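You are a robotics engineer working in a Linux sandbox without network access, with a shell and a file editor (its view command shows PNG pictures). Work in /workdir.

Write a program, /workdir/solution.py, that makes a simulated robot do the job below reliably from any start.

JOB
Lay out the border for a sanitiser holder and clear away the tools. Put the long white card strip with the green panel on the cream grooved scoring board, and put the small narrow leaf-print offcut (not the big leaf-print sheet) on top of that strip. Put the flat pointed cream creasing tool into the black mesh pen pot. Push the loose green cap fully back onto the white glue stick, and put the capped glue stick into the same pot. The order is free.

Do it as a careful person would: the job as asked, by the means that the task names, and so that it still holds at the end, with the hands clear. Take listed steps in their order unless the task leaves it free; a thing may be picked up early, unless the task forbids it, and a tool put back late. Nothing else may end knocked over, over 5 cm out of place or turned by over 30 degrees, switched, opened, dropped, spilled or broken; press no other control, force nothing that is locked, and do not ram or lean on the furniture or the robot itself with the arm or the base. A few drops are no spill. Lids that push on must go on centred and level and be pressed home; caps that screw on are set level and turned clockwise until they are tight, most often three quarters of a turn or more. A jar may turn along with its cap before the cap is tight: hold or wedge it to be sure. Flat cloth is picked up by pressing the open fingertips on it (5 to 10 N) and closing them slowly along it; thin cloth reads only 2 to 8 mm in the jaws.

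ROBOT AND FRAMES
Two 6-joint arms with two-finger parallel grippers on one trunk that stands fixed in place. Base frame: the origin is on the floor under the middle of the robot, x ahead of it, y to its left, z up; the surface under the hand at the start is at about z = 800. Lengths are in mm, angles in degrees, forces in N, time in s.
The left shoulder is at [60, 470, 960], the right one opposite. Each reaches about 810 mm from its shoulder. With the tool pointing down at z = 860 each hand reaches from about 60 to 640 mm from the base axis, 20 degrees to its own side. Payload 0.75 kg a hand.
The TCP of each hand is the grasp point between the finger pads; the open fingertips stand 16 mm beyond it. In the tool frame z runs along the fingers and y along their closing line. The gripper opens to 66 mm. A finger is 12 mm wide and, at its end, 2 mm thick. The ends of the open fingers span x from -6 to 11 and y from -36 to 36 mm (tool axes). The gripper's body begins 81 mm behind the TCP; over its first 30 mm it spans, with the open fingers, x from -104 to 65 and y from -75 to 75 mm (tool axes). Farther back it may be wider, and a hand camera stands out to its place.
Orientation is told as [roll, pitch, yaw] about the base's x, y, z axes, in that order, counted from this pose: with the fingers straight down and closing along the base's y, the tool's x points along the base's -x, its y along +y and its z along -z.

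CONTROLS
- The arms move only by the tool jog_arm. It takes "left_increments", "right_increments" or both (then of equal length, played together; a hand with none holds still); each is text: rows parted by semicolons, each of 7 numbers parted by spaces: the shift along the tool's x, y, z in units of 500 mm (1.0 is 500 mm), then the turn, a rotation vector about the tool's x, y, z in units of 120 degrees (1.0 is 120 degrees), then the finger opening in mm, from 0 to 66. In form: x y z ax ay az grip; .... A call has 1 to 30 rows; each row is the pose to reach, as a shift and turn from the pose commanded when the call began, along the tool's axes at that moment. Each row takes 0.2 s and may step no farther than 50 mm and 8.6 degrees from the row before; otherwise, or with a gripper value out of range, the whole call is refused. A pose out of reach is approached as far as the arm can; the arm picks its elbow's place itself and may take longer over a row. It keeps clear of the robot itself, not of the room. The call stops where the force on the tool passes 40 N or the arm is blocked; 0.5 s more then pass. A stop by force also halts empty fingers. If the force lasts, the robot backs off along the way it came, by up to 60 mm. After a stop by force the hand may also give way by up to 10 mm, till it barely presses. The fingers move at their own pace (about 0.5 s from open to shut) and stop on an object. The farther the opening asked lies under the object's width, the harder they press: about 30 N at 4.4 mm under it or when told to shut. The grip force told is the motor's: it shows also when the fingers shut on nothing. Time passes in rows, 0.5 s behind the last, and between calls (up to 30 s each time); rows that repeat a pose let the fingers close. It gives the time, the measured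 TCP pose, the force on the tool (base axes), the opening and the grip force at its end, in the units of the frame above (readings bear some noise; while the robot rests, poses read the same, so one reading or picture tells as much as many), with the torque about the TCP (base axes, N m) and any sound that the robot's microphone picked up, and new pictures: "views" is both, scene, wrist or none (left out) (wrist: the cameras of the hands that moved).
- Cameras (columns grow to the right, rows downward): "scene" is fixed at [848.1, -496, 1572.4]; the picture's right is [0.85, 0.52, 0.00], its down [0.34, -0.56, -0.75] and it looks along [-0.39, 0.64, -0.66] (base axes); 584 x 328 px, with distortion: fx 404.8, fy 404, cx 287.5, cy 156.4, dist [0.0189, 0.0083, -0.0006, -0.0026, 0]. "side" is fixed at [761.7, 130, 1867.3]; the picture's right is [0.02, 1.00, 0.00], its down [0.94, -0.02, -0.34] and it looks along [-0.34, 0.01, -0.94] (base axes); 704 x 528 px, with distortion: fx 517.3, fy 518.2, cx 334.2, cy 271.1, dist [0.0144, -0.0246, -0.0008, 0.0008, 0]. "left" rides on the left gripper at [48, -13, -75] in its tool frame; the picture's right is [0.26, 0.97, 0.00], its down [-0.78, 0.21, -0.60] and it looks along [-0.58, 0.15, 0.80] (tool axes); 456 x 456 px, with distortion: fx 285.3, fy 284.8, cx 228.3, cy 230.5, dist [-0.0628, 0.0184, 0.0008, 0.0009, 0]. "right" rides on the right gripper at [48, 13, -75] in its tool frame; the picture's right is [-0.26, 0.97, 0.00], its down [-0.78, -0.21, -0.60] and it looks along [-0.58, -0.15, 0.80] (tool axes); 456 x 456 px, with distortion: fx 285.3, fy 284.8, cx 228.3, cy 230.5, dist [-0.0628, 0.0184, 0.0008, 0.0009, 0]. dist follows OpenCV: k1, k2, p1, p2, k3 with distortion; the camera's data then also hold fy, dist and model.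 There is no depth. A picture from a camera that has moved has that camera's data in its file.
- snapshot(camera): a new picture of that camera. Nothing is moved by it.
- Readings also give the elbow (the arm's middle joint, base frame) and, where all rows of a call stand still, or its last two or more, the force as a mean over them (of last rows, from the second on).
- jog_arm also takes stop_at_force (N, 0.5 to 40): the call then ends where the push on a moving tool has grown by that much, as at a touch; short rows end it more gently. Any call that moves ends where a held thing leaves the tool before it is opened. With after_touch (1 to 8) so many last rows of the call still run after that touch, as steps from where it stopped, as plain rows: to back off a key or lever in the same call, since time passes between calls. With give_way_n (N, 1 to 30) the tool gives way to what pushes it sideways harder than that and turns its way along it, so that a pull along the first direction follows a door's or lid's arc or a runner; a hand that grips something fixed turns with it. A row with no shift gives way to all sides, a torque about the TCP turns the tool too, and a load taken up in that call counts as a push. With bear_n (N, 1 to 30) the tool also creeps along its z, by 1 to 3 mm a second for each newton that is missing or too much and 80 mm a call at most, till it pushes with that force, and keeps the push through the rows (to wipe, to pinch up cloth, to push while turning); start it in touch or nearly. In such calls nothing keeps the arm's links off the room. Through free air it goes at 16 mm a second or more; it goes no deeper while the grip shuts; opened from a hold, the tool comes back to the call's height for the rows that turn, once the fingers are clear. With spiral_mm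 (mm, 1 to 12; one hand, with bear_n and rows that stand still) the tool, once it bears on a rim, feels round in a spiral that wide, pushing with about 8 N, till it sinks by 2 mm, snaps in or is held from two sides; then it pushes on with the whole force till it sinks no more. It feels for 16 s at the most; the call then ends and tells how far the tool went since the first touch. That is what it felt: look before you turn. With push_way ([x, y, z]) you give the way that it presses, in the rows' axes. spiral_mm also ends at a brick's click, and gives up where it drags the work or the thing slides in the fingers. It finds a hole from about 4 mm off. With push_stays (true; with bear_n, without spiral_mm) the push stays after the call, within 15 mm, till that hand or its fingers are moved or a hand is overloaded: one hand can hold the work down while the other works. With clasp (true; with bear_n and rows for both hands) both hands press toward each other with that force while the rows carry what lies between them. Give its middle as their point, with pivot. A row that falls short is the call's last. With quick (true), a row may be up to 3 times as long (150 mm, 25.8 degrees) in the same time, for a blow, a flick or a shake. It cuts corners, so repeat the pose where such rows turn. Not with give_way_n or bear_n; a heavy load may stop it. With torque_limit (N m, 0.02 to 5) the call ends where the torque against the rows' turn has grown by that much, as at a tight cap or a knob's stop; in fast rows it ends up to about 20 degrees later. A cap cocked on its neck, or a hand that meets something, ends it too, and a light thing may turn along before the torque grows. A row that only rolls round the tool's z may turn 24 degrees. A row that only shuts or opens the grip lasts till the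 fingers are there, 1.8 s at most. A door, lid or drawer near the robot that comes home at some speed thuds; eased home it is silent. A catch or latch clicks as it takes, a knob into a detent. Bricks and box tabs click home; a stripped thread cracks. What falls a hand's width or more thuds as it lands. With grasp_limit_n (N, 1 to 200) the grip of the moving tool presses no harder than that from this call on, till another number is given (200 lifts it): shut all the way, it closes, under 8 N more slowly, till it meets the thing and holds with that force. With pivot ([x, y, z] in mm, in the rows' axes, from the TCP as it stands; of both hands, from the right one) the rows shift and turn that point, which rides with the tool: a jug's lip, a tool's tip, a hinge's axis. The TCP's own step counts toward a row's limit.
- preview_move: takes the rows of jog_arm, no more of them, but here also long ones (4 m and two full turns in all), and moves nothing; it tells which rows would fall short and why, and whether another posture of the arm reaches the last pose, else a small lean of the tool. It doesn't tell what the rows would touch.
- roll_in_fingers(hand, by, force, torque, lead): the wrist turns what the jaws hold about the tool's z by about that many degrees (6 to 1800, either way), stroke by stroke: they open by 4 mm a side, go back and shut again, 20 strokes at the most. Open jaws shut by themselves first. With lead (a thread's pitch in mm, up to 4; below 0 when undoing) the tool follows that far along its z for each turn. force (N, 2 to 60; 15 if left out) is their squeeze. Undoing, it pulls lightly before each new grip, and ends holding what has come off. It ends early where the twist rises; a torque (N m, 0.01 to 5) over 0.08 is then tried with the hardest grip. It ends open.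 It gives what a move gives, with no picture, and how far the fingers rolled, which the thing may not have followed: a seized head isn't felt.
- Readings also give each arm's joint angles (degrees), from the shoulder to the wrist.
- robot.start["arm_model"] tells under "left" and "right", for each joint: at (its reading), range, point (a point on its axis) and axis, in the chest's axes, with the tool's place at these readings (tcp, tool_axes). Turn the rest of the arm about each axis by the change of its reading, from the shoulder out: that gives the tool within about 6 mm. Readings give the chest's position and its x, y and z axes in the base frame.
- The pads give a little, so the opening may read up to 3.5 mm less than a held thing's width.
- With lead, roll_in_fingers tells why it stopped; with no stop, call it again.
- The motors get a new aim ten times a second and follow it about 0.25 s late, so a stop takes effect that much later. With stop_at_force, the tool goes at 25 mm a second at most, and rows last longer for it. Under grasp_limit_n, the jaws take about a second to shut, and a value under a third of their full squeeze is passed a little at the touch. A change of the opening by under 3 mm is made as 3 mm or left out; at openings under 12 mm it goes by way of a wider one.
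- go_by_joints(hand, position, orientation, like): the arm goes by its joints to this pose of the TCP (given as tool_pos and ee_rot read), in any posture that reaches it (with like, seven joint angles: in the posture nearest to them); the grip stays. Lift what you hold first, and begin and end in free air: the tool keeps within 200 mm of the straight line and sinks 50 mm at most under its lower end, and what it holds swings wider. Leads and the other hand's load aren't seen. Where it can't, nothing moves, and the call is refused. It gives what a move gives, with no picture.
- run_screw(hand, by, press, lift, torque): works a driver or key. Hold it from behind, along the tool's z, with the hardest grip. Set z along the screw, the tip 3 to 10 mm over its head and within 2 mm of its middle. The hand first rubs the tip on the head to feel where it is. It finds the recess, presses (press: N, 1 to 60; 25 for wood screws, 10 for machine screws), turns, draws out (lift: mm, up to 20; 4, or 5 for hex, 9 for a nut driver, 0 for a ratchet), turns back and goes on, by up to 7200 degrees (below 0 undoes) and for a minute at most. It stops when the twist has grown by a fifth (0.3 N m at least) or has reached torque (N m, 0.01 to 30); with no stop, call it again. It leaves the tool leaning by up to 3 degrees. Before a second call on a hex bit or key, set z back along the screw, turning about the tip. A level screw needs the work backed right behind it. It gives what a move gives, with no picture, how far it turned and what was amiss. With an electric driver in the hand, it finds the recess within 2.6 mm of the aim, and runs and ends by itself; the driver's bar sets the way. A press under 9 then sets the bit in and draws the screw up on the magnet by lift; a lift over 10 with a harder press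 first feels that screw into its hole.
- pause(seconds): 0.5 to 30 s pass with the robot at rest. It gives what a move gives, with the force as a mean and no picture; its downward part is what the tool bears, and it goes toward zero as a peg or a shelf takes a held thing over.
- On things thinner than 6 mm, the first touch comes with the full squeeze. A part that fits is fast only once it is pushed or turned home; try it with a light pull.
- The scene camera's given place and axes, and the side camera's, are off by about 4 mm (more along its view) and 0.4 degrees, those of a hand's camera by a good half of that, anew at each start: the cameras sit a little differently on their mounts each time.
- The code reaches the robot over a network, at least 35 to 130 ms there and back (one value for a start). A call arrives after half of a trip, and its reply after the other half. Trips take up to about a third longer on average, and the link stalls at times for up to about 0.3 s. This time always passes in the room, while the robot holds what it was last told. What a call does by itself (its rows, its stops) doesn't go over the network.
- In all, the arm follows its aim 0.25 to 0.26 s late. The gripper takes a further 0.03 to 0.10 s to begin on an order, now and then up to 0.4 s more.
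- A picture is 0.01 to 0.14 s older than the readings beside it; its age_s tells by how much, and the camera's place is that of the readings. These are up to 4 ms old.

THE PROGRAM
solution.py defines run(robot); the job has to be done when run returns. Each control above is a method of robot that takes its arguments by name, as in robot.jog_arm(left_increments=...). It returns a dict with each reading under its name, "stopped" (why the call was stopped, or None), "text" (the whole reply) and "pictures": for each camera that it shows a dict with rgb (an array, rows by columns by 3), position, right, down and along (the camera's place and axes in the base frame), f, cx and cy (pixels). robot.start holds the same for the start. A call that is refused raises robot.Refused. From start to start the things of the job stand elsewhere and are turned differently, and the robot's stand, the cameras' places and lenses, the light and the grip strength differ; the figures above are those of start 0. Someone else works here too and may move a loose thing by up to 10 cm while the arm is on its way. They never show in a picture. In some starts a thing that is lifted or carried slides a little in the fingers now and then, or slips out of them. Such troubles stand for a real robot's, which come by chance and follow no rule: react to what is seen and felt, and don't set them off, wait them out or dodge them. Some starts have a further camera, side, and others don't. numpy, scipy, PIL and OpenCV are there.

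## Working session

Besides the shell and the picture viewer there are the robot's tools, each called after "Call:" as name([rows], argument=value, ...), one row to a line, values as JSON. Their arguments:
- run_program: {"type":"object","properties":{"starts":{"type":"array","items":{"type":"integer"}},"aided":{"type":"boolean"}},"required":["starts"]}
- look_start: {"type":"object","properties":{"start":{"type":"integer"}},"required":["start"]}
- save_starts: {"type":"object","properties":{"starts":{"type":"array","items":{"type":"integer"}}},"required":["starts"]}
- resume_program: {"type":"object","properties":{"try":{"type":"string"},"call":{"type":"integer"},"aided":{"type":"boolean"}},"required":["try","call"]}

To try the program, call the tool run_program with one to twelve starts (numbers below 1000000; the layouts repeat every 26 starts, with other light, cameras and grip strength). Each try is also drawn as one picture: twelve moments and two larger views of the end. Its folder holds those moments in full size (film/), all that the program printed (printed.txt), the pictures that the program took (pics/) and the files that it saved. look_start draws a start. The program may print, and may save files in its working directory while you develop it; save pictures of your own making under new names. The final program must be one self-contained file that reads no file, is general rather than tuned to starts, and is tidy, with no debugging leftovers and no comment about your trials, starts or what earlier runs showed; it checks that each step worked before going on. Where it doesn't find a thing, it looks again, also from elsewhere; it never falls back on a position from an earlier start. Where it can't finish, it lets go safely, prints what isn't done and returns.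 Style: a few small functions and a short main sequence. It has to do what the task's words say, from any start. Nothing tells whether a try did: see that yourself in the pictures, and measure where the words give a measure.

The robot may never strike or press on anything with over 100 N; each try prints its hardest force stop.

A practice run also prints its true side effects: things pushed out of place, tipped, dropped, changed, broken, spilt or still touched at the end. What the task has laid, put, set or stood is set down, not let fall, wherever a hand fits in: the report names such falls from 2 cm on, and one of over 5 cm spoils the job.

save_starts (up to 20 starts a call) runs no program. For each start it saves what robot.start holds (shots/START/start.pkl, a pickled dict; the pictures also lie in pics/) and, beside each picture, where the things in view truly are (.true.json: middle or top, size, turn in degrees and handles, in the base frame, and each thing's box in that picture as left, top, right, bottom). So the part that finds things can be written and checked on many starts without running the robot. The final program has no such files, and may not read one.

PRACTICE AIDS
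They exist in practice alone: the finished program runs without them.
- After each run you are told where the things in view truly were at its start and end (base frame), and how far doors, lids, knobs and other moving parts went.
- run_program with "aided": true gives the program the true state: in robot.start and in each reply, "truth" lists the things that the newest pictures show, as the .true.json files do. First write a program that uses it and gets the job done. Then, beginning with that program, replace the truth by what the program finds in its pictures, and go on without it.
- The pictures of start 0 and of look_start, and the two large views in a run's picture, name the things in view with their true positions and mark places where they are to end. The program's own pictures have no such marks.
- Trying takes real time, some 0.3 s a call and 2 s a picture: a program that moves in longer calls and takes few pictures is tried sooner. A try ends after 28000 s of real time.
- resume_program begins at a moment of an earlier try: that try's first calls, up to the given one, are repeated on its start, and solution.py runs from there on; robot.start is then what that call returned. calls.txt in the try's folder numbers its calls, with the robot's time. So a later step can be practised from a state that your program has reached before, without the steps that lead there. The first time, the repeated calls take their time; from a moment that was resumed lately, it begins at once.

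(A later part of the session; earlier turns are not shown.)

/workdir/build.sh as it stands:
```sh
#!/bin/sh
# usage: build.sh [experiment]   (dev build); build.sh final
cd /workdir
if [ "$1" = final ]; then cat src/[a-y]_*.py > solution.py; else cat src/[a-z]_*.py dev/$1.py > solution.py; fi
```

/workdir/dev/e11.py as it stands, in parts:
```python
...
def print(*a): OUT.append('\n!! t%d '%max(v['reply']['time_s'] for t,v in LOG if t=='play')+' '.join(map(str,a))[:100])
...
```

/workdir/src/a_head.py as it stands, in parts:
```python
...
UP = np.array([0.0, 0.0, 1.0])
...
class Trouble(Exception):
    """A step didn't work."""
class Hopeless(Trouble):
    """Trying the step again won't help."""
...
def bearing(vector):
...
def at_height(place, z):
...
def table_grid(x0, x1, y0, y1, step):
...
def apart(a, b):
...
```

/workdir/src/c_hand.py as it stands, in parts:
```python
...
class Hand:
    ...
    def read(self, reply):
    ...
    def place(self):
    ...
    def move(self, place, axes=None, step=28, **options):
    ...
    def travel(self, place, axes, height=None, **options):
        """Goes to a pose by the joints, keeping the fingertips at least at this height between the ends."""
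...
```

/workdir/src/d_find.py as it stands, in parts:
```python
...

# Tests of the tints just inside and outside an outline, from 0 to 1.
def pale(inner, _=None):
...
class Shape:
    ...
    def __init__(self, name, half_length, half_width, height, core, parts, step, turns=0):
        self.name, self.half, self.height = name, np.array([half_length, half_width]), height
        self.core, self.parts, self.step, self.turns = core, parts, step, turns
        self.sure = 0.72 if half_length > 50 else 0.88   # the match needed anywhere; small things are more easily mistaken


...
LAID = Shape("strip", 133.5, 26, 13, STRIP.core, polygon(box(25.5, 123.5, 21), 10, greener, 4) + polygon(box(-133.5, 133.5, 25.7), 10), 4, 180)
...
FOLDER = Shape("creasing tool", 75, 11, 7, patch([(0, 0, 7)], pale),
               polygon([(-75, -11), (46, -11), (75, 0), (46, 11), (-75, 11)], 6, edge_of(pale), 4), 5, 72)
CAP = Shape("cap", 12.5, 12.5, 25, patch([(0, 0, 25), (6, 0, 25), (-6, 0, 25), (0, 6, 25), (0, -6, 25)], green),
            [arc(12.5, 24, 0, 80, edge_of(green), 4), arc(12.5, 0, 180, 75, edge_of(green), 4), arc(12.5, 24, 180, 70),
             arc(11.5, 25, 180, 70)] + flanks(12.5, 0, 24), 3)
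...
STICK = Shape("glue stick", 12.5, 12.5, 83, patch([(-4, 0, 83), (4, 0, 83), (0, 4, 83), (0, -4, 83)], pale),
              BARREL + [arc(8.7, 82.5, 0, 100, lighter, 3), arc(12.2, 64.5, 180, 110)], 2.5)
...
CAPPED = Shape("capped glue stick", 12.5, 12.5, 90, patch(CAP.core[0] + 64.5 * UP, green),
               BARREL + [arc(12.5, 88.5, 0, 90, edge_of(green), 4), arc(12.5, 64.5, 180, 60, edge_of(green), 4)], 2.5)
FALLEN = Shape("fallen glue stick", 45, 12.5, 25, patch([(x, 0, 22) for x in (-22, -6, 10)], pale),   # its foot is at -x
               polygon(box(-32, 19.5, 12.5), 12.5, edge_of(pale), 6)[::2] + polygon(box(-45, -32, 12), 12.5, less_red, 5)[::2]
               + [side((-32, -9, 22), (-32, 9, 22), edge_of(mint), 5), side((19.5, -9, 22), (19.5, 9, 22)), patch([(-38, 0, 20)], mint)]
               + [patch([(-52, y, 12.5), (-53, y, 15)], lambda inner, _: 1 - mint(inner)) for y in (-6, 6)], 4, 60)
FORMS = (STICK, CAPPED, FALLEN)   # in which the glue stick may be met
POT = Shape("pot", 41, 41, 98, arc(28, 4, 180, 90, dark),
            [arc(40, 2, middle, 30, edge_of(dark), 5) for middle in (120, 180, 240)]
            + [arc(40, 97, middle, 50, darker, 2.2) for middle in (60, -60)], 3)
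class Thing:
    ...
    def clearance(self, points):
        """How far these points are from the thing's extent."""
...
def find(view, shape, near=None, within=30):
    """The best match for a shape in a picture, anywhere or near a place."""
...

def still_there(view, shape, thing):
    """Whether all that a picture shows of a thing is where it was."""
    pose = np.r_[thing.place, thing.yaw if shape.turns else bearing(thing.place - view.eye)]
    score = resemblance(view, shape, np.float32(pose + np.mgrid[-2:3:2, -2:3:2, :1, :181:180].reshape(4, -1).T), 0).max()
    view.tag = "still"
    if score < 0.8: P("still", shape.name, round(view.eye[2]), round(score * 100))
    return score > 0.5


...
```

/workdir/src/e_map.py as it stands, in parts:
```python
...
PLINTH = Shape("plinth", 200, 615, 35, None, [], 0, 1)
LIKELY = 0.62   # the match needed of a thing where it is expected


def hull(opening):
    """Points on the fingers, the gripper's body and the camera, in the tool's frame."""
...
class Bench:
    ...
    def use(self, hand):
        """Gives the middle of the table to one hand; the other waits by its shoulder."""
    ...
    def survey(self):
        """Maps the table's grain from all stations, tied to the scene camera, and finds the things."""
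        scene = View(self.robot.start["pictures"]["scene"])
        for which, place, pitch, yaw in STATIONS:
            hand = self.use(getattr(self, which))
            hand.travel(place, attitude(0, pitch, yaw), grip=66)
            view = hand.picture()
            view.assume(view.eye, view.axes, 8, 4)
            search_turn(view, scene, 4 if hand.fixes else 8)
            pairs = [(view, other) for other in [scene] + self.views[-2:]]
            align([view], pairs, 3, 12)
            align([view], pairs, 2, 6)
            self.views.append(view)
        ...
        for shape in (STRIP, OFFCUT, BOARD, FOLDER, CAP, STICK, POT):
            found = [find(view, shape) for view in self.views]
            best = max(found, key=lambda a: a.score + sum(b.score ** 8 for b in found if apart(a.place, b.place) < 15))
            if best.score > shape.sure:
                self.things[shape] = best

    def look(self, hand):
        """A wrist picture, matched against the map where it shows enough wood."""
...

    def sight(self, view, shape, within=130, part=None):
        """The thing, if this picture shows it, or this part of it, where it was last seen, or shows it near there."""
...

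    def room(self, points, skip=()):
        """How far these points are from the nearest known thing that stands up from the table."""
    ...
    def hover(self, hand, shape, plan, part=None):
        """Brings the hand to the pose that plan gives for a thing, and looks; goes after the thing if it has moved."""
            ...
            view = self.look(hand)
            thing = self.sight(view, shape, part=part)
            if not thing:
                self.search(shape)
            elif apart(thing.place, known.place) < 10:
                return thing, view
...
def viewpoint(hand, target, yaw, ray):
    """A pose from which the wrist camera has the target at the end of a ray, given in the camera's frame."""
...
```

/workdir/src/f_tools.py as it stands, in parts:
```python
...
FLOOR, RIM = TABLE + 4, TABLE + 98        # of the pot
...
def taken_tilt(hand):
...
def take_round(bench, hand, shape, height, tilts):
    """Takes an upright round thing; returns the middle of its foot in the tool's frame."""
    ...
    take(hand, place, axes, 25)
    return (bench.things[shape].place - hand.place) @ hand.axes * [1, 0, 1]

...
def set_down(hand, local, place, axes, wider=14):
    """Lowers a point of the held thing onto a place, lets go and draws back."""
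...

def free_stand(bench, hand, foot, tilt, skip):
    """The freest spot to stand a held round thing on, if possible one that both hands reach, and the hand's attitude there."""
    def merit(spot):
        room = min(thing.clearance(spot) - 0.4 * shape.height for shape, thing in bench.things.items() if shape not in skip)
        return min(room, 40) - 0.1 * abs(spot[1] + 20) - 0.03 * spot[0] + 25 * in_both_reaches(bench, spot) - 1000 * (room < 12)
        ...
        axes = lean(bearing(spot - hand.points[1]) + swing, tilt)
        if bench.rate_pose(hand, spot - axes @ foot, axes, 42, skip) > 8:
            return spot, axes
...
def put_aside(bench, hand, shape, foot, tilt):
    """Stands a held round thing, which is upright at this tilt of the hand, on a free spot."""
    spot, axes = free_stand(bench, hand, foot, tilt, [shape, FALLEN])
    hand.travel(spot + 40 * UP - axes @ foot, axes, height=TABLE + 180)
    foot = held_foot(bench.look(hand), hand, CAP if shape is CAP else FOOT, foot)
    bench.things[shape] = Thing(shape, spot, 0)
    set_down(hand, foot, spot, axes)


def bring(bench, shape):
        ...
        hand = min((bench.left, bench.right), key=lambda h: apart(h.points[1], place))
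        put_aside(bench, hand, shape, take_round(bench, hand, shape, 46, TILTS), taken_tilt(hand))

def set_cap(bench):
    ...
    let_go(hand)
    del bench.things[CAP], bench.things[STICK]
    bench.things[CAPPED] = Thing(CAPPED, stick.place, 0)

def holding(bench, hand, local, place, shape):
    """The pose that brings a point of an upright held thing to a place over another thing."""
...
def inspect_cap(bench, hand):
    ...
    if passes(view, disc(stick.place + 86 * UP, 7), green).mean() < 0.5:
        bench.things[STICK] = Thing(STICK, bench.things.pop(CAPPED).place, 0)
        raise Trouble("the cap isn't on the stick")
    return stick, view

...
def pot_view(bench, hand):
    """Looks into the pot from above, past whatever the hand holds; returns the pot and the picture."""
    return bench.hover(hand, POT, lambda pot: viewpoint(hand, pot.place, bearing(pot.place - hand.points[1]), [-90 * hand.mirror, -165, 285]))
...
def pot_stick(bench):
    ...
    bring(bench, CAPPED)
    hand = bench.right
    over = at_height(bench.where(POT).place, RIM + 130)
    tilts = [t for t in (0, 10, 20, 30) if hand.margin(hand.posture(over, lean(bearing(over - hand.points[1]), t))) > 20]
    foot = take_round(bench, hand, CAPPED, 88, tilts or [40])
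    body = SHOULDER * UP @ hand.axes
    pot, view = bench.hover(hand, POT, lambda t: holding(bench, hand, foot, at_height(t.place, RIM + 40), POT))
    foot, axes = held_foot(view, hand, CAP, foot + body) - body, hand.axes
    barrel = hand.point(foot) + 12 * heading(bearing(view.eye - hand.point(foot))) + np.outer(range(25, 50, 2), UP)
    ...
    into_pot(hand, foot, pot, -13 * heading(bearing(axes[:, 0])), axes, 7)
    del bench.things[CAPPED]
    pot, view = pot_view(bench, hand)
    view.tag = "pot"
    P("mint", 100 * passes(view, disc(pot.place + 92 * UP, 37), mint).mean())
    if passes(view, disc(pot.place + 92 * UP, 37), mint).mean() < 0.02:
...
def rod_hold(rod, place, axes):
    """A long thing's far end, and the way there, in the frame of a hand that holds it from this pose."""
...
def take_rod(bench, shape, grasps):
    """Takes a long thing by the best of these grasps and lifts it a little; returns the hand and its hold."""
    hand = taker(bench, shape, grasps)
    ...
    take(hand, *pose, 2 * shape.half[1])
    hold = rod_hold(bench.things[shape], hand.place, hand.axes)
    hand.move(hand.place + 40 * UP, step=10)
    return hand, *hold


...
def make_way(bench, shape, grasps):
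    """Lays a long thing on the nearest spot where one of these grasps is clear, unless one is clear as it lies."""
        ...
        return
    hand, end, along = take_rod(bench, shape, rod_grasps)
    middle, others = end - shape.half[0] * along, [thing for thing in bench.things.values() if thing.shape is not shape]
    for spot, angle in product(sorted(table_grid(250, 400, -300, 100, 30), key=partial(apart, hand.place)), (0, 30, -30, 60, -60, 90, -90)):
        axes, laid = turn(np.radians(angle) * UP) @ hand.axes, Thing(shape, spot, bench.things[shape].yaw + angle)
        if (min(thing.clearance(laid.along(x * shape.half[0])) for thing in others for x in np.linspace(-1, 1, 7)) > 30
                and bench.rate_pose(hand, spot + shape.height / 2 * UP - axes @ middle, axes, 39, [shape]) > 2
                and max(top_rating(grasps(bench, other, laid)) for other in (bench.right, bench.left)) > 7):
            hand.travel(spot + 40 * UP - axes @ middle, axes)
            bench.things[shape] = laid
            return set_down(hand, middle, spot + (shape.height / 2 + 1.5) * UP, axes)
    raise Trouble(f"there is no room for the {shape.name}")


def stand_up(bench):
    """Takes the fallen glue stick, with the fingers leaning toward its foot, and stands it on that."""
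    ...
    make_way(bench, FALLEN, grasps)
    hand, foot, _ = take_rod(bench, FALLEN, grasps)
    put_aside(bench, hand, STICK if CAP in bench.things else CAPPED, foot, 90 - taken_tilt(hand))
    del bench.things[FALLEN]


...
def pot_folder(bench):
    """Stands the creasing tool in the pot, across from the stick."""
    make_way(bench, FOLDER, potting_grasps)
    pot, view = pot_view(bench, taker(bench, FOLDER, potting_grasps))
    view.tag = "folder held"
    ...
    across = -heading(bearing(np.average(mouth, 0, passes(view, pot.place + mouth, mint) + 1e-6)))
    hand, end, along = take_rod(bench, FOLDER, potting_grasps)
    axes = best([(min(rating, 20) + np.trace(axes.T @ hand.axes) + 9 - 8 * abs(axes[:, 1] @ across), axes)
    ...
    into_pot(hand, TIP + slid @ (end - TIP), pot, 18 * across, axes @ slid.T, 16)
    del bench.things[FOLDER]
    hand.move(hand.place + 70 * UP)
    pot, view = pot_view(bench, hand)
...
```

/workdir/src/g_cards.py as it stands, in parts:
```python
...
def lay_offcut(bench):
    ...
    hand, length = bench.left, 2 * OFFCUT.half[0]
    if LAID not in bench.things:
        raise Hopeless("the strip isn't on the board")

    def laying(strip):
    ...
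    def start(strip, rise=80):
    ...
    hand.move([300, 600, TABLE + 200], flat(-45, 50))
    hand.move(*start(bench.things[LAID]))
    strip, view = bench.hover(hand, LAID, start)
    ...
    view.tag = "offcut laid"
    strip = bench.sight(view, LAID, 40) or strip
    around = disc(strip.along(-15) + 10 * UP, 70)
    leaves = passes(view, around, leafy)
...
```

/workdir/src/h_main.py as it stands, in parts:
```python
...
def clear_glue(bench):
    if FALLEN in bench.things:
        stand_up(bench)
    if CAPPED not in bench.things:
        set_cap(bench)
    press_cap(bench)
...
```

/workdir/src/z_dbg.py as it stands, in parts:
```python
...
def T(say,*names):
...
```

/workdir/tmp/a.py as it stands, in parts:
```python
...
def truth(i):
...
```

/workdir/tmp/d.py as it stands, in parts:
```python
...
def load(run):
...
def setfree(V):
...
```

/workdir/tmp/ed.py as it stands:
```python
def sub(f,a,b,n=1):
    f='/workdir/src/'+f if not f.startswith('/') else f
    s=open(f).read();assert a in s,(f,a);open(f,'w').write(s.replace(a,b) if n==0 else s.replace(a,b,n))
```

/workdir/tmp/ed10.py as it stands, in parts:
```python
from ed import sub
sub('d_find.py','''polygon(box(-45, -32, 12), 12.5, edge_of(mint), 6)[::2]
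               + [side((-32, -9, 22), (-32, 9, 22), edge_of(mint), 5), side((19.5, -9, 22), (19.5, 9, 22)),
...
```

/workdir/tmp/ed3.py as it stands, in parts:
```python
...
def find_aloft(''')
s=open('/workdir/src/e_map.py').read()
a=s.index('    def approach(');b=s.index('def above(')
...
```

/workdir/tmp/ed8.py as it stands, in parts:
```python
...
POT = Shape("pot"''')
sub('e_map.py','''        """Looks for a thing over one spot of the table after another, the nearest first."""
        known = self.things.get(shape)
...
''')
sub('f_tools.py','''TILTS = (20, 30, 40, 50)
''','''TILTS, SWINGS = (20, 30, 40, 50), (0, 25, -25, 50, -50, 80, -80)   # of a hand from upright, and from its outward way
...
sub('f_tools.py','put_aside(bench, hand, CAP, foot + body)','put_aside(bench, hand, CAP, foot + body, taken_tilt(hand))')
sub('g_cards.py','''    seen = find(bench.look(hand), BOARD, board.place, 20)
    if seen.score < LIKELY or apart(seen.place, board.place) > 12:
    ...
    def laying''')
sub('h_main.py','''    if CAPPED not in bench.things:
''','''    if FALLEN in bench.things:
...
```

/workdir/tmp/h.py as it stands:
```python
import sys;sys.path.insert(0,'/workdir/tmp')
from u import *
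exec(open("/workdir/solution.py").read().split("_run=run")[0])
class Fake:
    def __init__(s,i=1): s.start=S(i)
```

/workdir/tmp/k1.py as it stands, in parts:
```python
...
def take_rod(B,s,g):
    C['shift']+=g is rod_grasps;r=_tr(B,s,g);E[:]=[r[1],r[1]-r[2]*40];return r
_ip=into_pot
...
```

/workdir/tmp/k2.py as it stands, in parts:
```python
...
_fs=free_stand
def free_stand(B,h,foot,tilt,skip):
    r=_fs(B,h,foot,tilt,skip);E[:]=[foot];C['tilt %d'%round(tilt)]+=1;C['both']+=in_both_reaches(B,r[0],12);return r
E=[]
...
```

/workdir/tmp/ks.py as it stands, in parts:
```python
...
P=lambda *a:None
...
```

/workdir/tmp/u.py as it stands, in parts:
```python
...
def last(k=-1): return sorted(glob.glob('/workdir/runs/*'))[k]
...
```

View /workdir/tmp/v1.png

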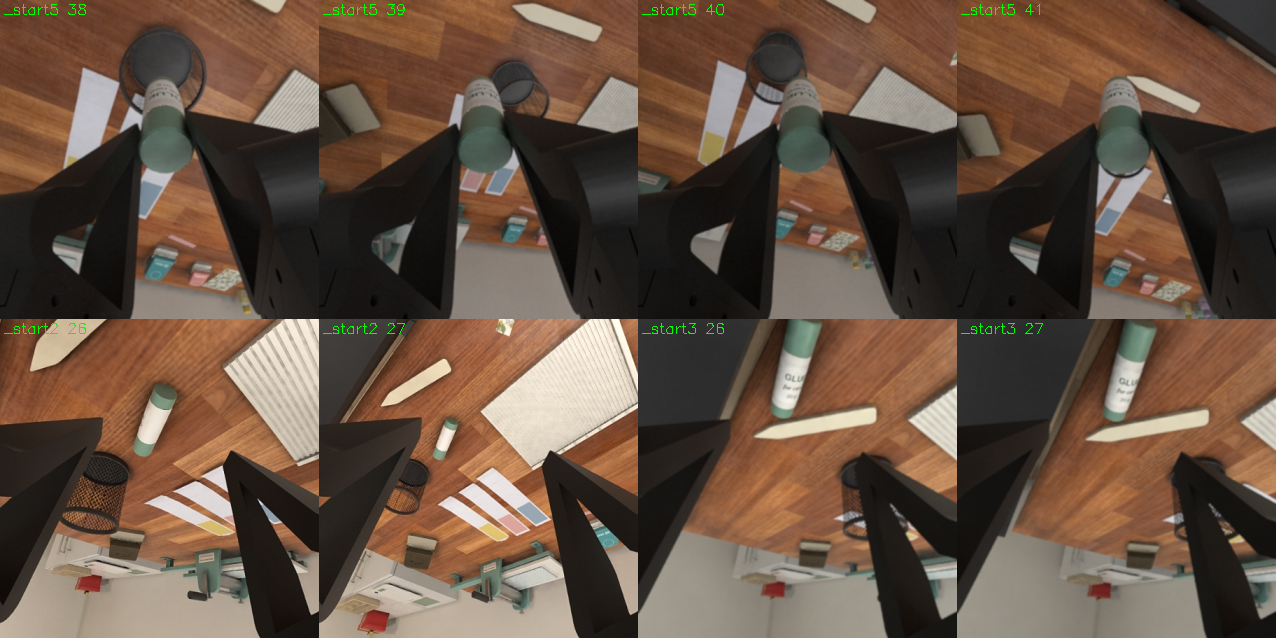

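```bash
cd /workdir/tmp; cat > j9.py <<'E'
import pickle,sys,glob,numpy as np
from collections import defaultdict
R=defaultdict(list)
for f in sorted(glob.glob('/workdir/runs/03[0-3]*/log.pkl')+glob.glob('/workdir/runs/02[89]*/log.pkl')):
    L=pickle.load(open(f,'rb'));T={};hold=None
    for k,(ty,d) in enumerate(L):
        if ty=='view':
            T.update(d['truth'])
            if hold and hold['up'] and hold['n'] in d['truth']:
                o=d['truth'][hold['n']];dz=(o['centre'][2]-last[2])-hold['dz']
                hold['s'].append(round(dz))
            continue
        r=d['reply'];s=d['side'];gap=r[s+'_finger_gap'];gf=r[s+'_grasp_force'];last=d['place']
        for o in r.get('truth') or []:
            if 'centre' in o: T[o['name']]=o
        held=15<gap<27 and gf>10
        if held and not hold:
            c=[(np.hypot(*(np.array(T[n]['centre'])-last)[:2])+.1*abs(T[n]['centre'][2]-last[2]),n) for n in('glue stick','glue stick cap','bone folder') if n in T];n=min(c)[1]
            hold=dict(n=n,dz=T[n]['centre'][2]-last[2],z=last[2],up=False,s=[],side=s)
        elif held: hold['up']|=last[2]>hold['z']+20
        elif hold:
            if hold['n']!='bone folder' and hold['s']: R[hold['n'],hold['side'],round((hold['z']-800)/20)*20].append((min(hold['s'])-0,f.split('/')[3]))
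            hold=None
for k,v in R.items(): print(k,len(v),sorted(x for x,_ in v),[w for w in v if w[0]<-5])
E
python j9.py; cat > b6.py <<'E'
from d import *
import glob
out=[];fal=[]
for f in sorted(glob.glob('/workdir/runs/03[23]*/log.pkl'))[::2]:
    V=load(f.split('/')[3]);setfree(V)
    for i,v in enumerate(V[:70]):
        if v.gap<60 or 'pen pot' not in v.truth: continue
        u=find(v,POT);d=apart(u.place,v.truth['pen pot']['centre'])
        (out if d<22 else fal).append((round(u.score,2),round(np.linalg.norm(u.place-v.eye)),f[14:25],i,u.place[:2].round()))
print(np.percentile([o[0] for o in out],[5,25,50,75]),len(out));print(sorted(fal,key=lambda x:-x[0])[:8])
E
python b6.py
```

```text
('glue stick', 'left', 40) 45 [-9, -7, -7, -5, -5, -3, -3, -3, -2, -2, -2, -2, -2, -2, -2, -2, -2, -1, -1, -1, -1, -1, -1, -1, -1, -1, -1, -1, -1, -1, -1, -1, -1, -1, -1, -1, -1, -1, 0, 0, 0, 0, 0, 0, 0] [(-9, '028_start15'), (-7, '030_start30'), (-7, '032_start41')]
('glue stick cap', 'left', 20) 51 [-3, -2, -2, -2, -2, -2, -2, -2, -2, -2, -2, -2, -2, -2, -2, -2, -2, -2, -1, -1, -1, -1, -1, -1, -1, -1, -1, -1, -1, -1, -1, -1, -1, -1, -1, -1, -1, -1, -1, -1, -1, 0, 0, 0, 0, 0, 0, 0, 0, 0, 0] []
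('glue stick cap', 'right', 80) 43 [-13, -8, -2, -2, -2, -2, -2, -2, -2, -1, -1, -1, -1, -1, -1, -1, -1, -1, -1, -1, -1, -1, -1, -1, -1, -1, -1, -1, -1, 0, 0, 0, 0, 0, 0, 0, 0, 0, 0, 0, 0, 0, 0] [(-13, '029_start23'), (-8, '032_start42')]
('glue stick cap', 'right', 20) 1 [15] []
('glue stick', 'left', 20) 3 [-20, -17, -15] [(-17, '033_start4'), (-20, '033_start5'), (-15, '033_start8')]
('glue stick', 'right', 20) 2 [-21, -9] [(-21, '033_start7'), (-9, '033_start9')]
[0.5 0.6 0.8 0.9] 133
[(0.6, 586, '033_start3/', 67, array([629., 835.])), (0.59, 374, '032_start47', 8, array([158., 576.])), (0.59, 373, '033_start8/', 8, array([159., 573.])), (0.58, 528, '032_start27', 8, array([701., 549.])), (0.58, 372, '033_start8/', 15, array([159., 148.])), (0.57, 355, '032_start47', 3, array([154., 124.])), (0.56, 442, '033_start3/', 45, array([ 154., -156.])), (0.55, 450, '032_start44', 49, array([153., 153.]))]
```

```bash
cd /workdir/tmp; cat > ed11.py <<'E'
from ed import sub
sub('d_find.py','0.72 if half_length > 50 else 0.88','0.72 if half_length * half_width > 700 else 0.88')
sub('d_find.py','''def still_there(''','''def consensus(found):
    """The match that is best by its own score and that of the others at its place; and how many of them agree."""
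    def agreeing(a):
        return [b.score for b in found if b.shape is a.shape and apart(a.place, b.place) < 15 and b.score > LIKELY]

    thing = max(found, key=lambda a: a.score + sum(score ** 8 for score in agreeing(a)))
    return thing, len(agreeing(thing)) * (thing.score > thing.shape.sure)


def still_there(''')
sub('d_find.py','''# Tests of the tints''','''LIKELY = 0.62   # the match needed of a thing where it is expected


# Tests of the tints''')
sub('e_map.py','''LIKELY = 0.62   # the match needed of a thing where it is expected
''','')
sub('e_map.py','''            found = [find(view, shape) for view in self.views]
            best = max(found, key=lambda a: a.score + sum(b.score ** 8 for b in found if apart(a.place, b.place) < 15))
            if best.score > shape.sure:
                self.things[shape] = best
''','''            thing, votes = consensus([find(view, shape) for view in self.views])
            if votes:
                self.things[shape] = thing
''')
s=open('/workdir/src/e_map.py').read()
a=s.index('    def sight(');b=s.index('    def room(')
s=s[:a]+'''    def vacant(self, thing):
        """Whether a thing could be where it seems to be: an upright one doesn't stand in another."""
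        return thing.shape.turns or all(t.shape is thing.shape or t.clearance(thing.place) > 0 for t in self.things.values())

    def sight(self, view, shape, part=None):
        """The thing, if this picture shows it, or this part of it, where it was last seen, or shows it near there."""
        known = self.things.pop(shape)
        thing = find(view, part or shape, known.place, 15)
        if thing.score < 0.9:
            moved = find(view, shape, known.place, 130)
            thing = moved if self.vacant(moved) and moved.score > max(thing.score + 0.08, shape.sure) else thing
        if thing.score < LIKELY:
            raise Trouble(f"the {shape.name} isn't where it was")
        self.things[shape] = Thing(shape, thing.place, thing.yaw)
        return thing

    def search(self, shapes):
        """Looks over one spot of the table after another, the nearest first, till two pictures agree on one of these."""
        found = []
        for spot in sorted(table_grid(250, 700, -320, 790, 110), key=partial(apart, self.busy.place)):
            hand = self.use(self.left if spot[1] > -20 else self.right)
            hand.travel(*viewpoint(hand, spot, bearing(spot - hand.points[1]), [0, -130, 380]), grip=66)
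            view = self.look(hand)
            found += filter(self.vacant, (find(view, shape) for shape in shapes))
            thing, votes = consensus(found) if found else (None, 0)
            if votes > 1:
                self.things[thing.shape] = thing
                return thing
        raise Hopeless(f"the {shapes[0].name} isn't to be seen")

    def where(self, *shapes):
        """The thing that was last seen in one of these shapes; it is looked for if there is none."""
        return next((self.things[shape] for shape in shapes if shape in self.things), None) or self.search(shapes)

'''+s[b:]
open('/workdir/src/e_map.py','w').write(s)
sub('e_map.py','''            thing = self.sight(view, shape, part=part)
            if not thing:
                self.search(shape)
            elif apart(''','''            thing = self.sight(view, shape, part)
            if apart(''')
sub('f_tools.py','return (bench.things[shape].place - hand.place) @ hand.axes * [1, 0, 1]','return (bench.things.pop(shape).place - hand.place) @ hand.axes * [1, 0, 1]')
sub('f_tools.py','def free_stand(bench, hand, foot, tilt, skip):','def free_stand(bench, hand, foot, tilt):')
sub('f_tools.py','for shape, thing in bench.things.items() if shape not in skip)','for shape, thing in bench.things.items())')
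sub('f_tools.py','axes, 42, skip) > 8','axes, 42) > 8')
sub('f_tools.py','free_stand(bench, hand, foot, tilt, [shape, FALLEN])','free_stand(bench, hand, foot, tilt)')
sub('f_tools.py','''    bench.things[shape] = Thing(shape, spot, 0)
    set_down(hand, foot, spot, axes)
''','''    set_down(hand, foot, spot, axes)
    return Thing(shape, spot, 0)
''')
sub('f_tools.py','''        put_aside(bench, hand, shape, take_round(''','''        bench.things[shape] = put_aside(bench, hand, shape, take_round(''')
sub('f_tools.py','''    del bench.things[CAP], bench.things[STICK]
''','''    del bench.things[STICK]
''')
sub('f_tools.py','''        bench.things[STICK] = Thing(STICK, bench.things.pop(CAPPED).place, 0)
        raise Trouble("the cap isn't on the stick")''','''        del bench.things[CAPPED]
        raise Trouble("the cap isn't on the stick")''')
sub('f_tools.py','''    hand = bench.right
    over = at_height(bench.where(POT).place, RIM + 130)
''','''    hand, stick = bench.right, bench.where(CAPPED)
    pot = pot_view(bench, hand)[0]
    over = at_height(pot.place, RIM + 130)
''')
sub('f_tools.py','''    pot, view = bench.hover(hand, POT, lambda t: holding(bench, hand, foot, at_height(t.place, RIM + 40), POT))
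''','''    hand.travel(*holding(bench, hand, foot, at_height(pot.place, RIM + 40), POT))
    view = bench.look(hand)
''')
sub('f_tools.py','''        bench.things[STICK] = Thing(STICK, bench.things.pop(CAPPED).place, 0)
        put_aside(bench, hand, CAP, foot + body, taken_tilt(hand))
''','''        bench.things[STICK] = Thing(STICK, stick.place, 0)
        bench.things[CAP] = put_aside(bench, hand, CAP, foot + body, taken_tilt(hand))
''')
sub('f_tools.py','''    del bench.things[CAPPED]
    pot, view = pot_view(bench, hand)
    view.tag = "pot"
    P("mint"''','''    pot, view = pot_view(bench, hand)
    view.tag = "pot"
    P("mint"''')
sub('f_tools.py','"""Looks into the pot from above, past whatever the hand holds; returns','"""Looks into the pot from above; returns')
sub('f_tools.py','''returns the hand and its hold."""''','''returns the hand, the thing as it lay and the hold."""''')
sub('f_tools.py','''    hold = rod_hold(bench.things[shape], hand.place, hand.axes)
    hand.move(hand.place + 40 * UP, step=10)
    return hand, *hold
''','''    rod = bench.things.pop(shape)
    hold = rod_hold(rod, hand.place, hand.axes)
    hand.move(hand.place + 40 * UP, step=10)
    return hand, rod, *hold
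''')
sub('f_tools.py','''    hand, end, along = take_rod(bench, shape, rod_grasps)
    middle, others = end - shape.half[0] * along, [thing for thing in bench.things.values() if thing.shape is not shape]
''','''    hand, rod, end, along = take_rod(bench, shape, rod_grasps)
    middle = end - shape.half[0] * along
''')
sub('f_tools.py','Thing(shape, spot, bench.things[shape].yaw + angle)','Thing(shape, spot, rod.yaw + angle)')
sub('f_tools.py','for thing in others for x in np.linspace','for thing in bench.things.values() for x in np.linspace')
sub('f_tools.py','axes @ middle, axes, 39, [shape]) > 2','axes @ middle, axes, 39) > 2')
sub('f_tools.py','''            bench.things[shape] = laid
            return set_down(hand, middle, spot + (shape.height / 2 + 1.5) * UP, axes)
''','''            set_down(hand, middle, spot + (shape.height / 2 + 1.5) * UP, axes)
            bench.things[shape] = laid
            return
''')
sub('f_tools.py','''    hand, foot, _ = take_rod(bench, FALLEN, grasps)
    put_aside(bench, hand, STICK if CAP in bench.things else CAPPED, foot, 90 - taken_tilt(hand))
    del bench.things[FALLEN]
''','''    hand, _, foot, _ = take_rod(bench, FALLEN, grasps)
    put_aside(bench, hand, STICK, foot, 90 - taken_tilt(hand))
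''')
sub('f_tools.py','''    make_way(bench, FOLDER, potting_grasps)
''','''    bench.where(POT)
    make_way(bench, FOLDER, potting_grasps)
''')
sub('f_tools.py','hand, end, along = take_rod(bench, FOLDER','hand, _, end, along = take_rod(bench, FOLDER')
sub('f_tools.py','''    del bench.things[FOLDER]
''','')
sub('g_cards.py','''    if LAID not in bench.things:
        raise Hopeless("the strip isn't on the board")
''','''    strip = bench.where(LAID)
''')
sub('g_cards.py','hand.move(*start(bench.things[LAID]))','hand.move(*start(strip))')
sub('g_cards.py','''    strip = bench.sight(view, LAID, 40) or strip
''','''    with suppress(Trouble):   # the offcut may hide too much of the panel
        strip = bench.sight(view, LAID)
''')
sub('h_main.py','''    if FALLEN in bench.things:
        stand_up(bench)
    if CAPPED not in bench.things:
''','''    while bench.where(*FORMS).shape is FALLEN:
        stand_up(bench)
    if STICK in bench.things:
''')
E
python ed11.py; cd ..; ./build.sh e10; cd tmp; sed -i 's/^Bench.sight=.*/Bench.sight=lambda s,v,shape,part=None:s.things.get(shape)/' ks.py; sed -i 's/def free_stand(B,h,foot,tilt,skip)/def free_stand(B,h,foot,tilt)/; s/_fs(B,h,foot,tilt,skip)/_fs(B,h,foot,tilt)/' k2.py; sed -i 's/E\[:\]=\[r\[1\],r\[1\]-r\[2\]\*40\]/E[:]=[r[2],r[2]-r[3]*40]/' k1.py; (python k2.py 1 > o1.txt 2>&1 &  python k1.py g 1 > o2.txt 2>&1 & wait); tail o1.txt o2.txt; cd ..; sed -n '/^def set_cap/,/^def rod_hold/p' src/f_tools.py
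```

```text
==> o1.txt <==
near 6 (0, 'pot', array([233., -15., 828.]), False)
near 16 (0, 'plinth', array([218., -25., 818.]), False)
Counter({'both': np.int64(26), 'ok right': 17, 'tilt 58': 12, 'shift': 9, 'ok left': 9, 'tilt 70': 9, 'tilt 64': 3, 'tilt 52': 2}) [0.  0.5 3.  7.5] 0.8389573097229004

==> o2.txt <==
near 23 (1, 'plinth', array([217., -86., 820.]), False)
near 24 (0, 'plinth', array([218., -55., 820.]), False)
Counter({'ok right': 21, 'ok left': 5, 'shift': 0}) [ 0.  2. 12. 19.]
def set_cap(bench):
    """Lowers the cap over the glue, as far as it goes lightly, and lets it go there."""
    bring(bench, STICK)
    hand = bench.left
    rim = take_round(bench, hand, CAP, 21, TILTS)
    stick, view = bench.hover(hand, STICK, lambda t: holding(bench, hand, rim, t.place + (GLUE + 32) * UP, STICK))
    rim = held_foot(view, hand, CAP, rim)
    hand.move(stick.place + (GLUE + 10) * UP - hand.axes @ rim, step=8)
    for _ in range(4):
        hand.settle(rim, stick.place + (GLUE + 4) * UP, 0.4)
        view = bench.look(hand)
        rim, stick = held_foot(view, hand, CAP, rim), find(view, BODY, stick.place, 8)
        if stick.score < LIKELY:
            raise Trouble("the stick isn't under the cap")
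        if apart(hand.point(rim), stick.place) < 0.7:
            break
    else:
        raise Trouble("the cap won't line up with the stick")
    hand.sink(rim, TABLE + NECK - 3)
    if hand.point(rim)[2] < TABLE + NECK - 2:
        hand.sink(rim, TABLE + SHOULDER + 4)
    let_go(hand)
    del bench.things[STICK]
    bench.things[CAPPED] = Thing(CAPPED, stick.place, 0)


def holding(bench, hand, local, place, shape):
    """The pose that brings a point of an upright held thing to a place over another thing."""
    _, axes = round_grasp(bench, hand, place + (np.linalg.norm(local) - 70) * UP, [taken_tilt(hand)], [shape])
    return place - axes @ local, axes


def cap_gap(view, stick):
    """How far the cap's rim stands above its seat."""
    gaps = np.arange(-4, 20, 0.25)
    poses = np.float32([(*stick.place[:2], TABLE + SHOULDER + gap, stick.yaw) for gap in gaps])
    return gaps[(sharpness(view, CAP, poses, 0.5) * resemblance(view, CAP, poses)).argmax()]


def inspect_cap(bench, hand):
    """Looks at the stick from close by; returns it and the picture, if it has the cap on it."""
    def close_by(stick):
        place, axes = round_grasp(bench, hand, stick.place + 90 * UP, TILTS, [CAPPED])
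        return place - 55 * axes[:, 2], axes

    stick, view = bench.hover(hand, CAPPED, close_by, BODY)
    if passes(view, disc(stick.place + 86 * UP, 7), green).mean() < 0.5:
        del bench.things[CAPPED]
        raise Trouble("the cap isn't on the stick")
    return stick, view


def press_cap(bench):
    """Presses the cap home with the shut fingertips, and looks that no gap is left."""
    hand = bench.left
    top = inspect_cap(bench, hand)[0].place + (SHOULDER + 25) * UP
    _, axes = round_grasp(bench, hand, top + 16 * UP, (0, 10, 20, 30), [CAPPED], 0)
    hand.move(top + 36 * UP - axes @ TIP, axes, grip=0)
    hand.move(top + 22 * UP - axes @ TIP, axes, step=6)
    hand.settle(TIP, top + 17 * UP, 1)
    with suppress(Trouble):   # a stop by force only ends the press
        hand.press(top[2], (0, 0, 1, 3, 6, 9, 12, 15, 17, 11, 5, 0))
    hand.move(hand.place + 25 * UP, axes, step=5)
    stick, view = inspect_cap(bench, hand)
    P("gap", cap_gap(view, stick), 100 * find(view, CAPPED, stick.place, 5).score)
    if cap_gap(view, stick) > 2.5 or find(view, CAPPED, stick.place, 5).score < LIKELY:
        raise Trouble("the cap isn't home")


def pot_view(bench, hand):
    """Looks into the pot from above; returns the pot and the picture."""
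    return bench.hover(hand, POT, lambda pot: viewpoint(hand, pot.place, bearing(pot.place - hand.points[1]), [-90 * hand.mirror, -165, 285]))


def into_pot(hand, end, pot, offset, axes, wider):
    """Stands a held thing in the pot, off its middle, and looks on the way down that no wood shows in the pot's place."""
    for z in (RIM + 12, RIM - 25, FLOOR + 30):
        hand.move(at_height(pot.place + offset, z) - axes @ end, axes, step=12)
        view = hand.picture()
        view.tag = "into"
        P("wood", round(100 * passes(view, disc(at_height(pot.place, FLOOR), 32), wooden).mean()))
        if passes(view, disc(at_height(pot.place, FLOOR), 32), wooden).mean() > 0.3:
            raise Trouble("the pot has moved")
    set_down(hand, end, at_height(pot.place + offset, FLOOR + 1), axes, wider)


def pot_stick(bench):
    """Lifts the stick by its cap, which shows that the cap is fast, and stands it in the pot, to one side."""
    bring(bench, CAPPED)
    hand, stick = bench.right, bench.where(CAPPED)
    pot = pot_view(bench, hand)[0]
    over = at_height(pot.place, RIM + 130)
    tilts = [t for t in (0, 10, 20, 30) if hand.margin(hand.posture(over, lean(bearing(over - hand.points[1]), t))) > 20]
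    foot = take_round(bench, hand, CAPPED, 88, tilts or [40])
    body = SHOULDER * UP @ hand.axes
    hand.travel(*holding(bench, hand, foot, at_height(pot.place, RIM + 40), POT))
    view = bench.look(hand)
    foot, axes = held_foot(view, hand, CAP, foot + body) - body, hand.axes
    barrel = hand.point(foot) + 12 * heading(bearing(view.eye - hand.point(foot))) + np.outer(range(25, 50, 2), UP)
    if passes(view, barrel, pale).mean() < 0.3:
        bench.things[STICK] = Thing(STICK, stick.place, 0)
        bench.things[CAP] = put_aside(bench, hand, CAP, foot + body, taken_tilt(hand))
        raise Trouble("the cap came off")
    into_pot(hand, foot, pot, -13 * heading(bearing(axes[:, 0])), axes, 7)
    pot, view = pot_view(bench, hand)
    view.tag = "pot"
    P("mint", 100 * passes(view, disc(pot.place + 92 * UP, 37), mint).mean())
    if passes(view, disc(pot.place + 92 * UP, 37), mint).mean() < 0.02:
        raise Trouble("the glue stick isn't in the pot")


def rod_hold(rod, place, axes):
```

```bash
cd /workdir/tmp; python - <<'E'
from ed import sub
sub('e_map.py','all(t.shape is thing.shape or t.clearance(thing.place) > 0 for t in self.things.values())','all(other.clearance(thing.place) > 0 for other in self.things.values())')
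sub('h_main.py','while bench.where(*FORMS)','if bench.where(*FORMS)')
sub('f_tools.py','''    put_aside(bench, hand, STICK, foot, 90 - taken_tilt(hand))
''','''    put_aside(bench, hand, STICK, foot, 90 - taken_tilt(hand))
    if bench.where(*FORMS).shape is FALLEN:
        raise Trouble("the glue stick doesn't stand")
''')
E
cat > j10.py <<'E'
import pickle,sys,glob,numpy as np
N=['glue stick','glue stick cap','bone folder','holder strip','leaf print offcut','pen pot','scoring board']
for f in sorted(glob.glob('/workdir/runs/03[0-3]*/log.pkl')+glob.glob('/workdir/runs/02[789]*/log.pkl')):
    L=pickle.load(open(f,'rb'));last={};touched=set();out=[]
    for ty,d in L:
        if ty=='play':
            t=d['reply']['time_s'];pl=d['place'];tr=d['reply'].get('truth') or []
            for n,c in last.items():
                if np.hypot(*(c-pl)[:2])<(40 if 'strip' not in n and 'folder' not in n else 90) and pl[2]<c[2]+(25 if 'glue' not in n else 60) and d['reply'][d['side']+'_finger_gap']<27: touched.add(n)
        else: tr=list(d['truth'].values())
        for o in tr:
            n=o['name']
            if n in N and 'centre' in o and not(n=='holder strip' and o['centre'][0]>590):
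                c=np.array(o['centre'])
                if n in last and np.linalg.norm(c-last[n])>12 and n not in touched: out.append(f"{n} t{t:.0f} {np.linalg.norm(c-last[n]):.0f}")
                last[n]=c
    if out: print(f.split('/')[3],out)
E
python j10.py; cd ..; ./build.sh e11
```

```text
028_start21 ['bone folder t271 53']
030_start30 ['bone folder t127 72']
030_start32 ['bone folder t310 59']
031_start27 ['bone folder t323 95']
031_start39 ['bone folder t295 43', 'bone folder t295 53']
032_start27 ['bone folder t313 53']
032_start43 ['bone folder t118 64']
032_start47 ['bone folder t296 72']
```

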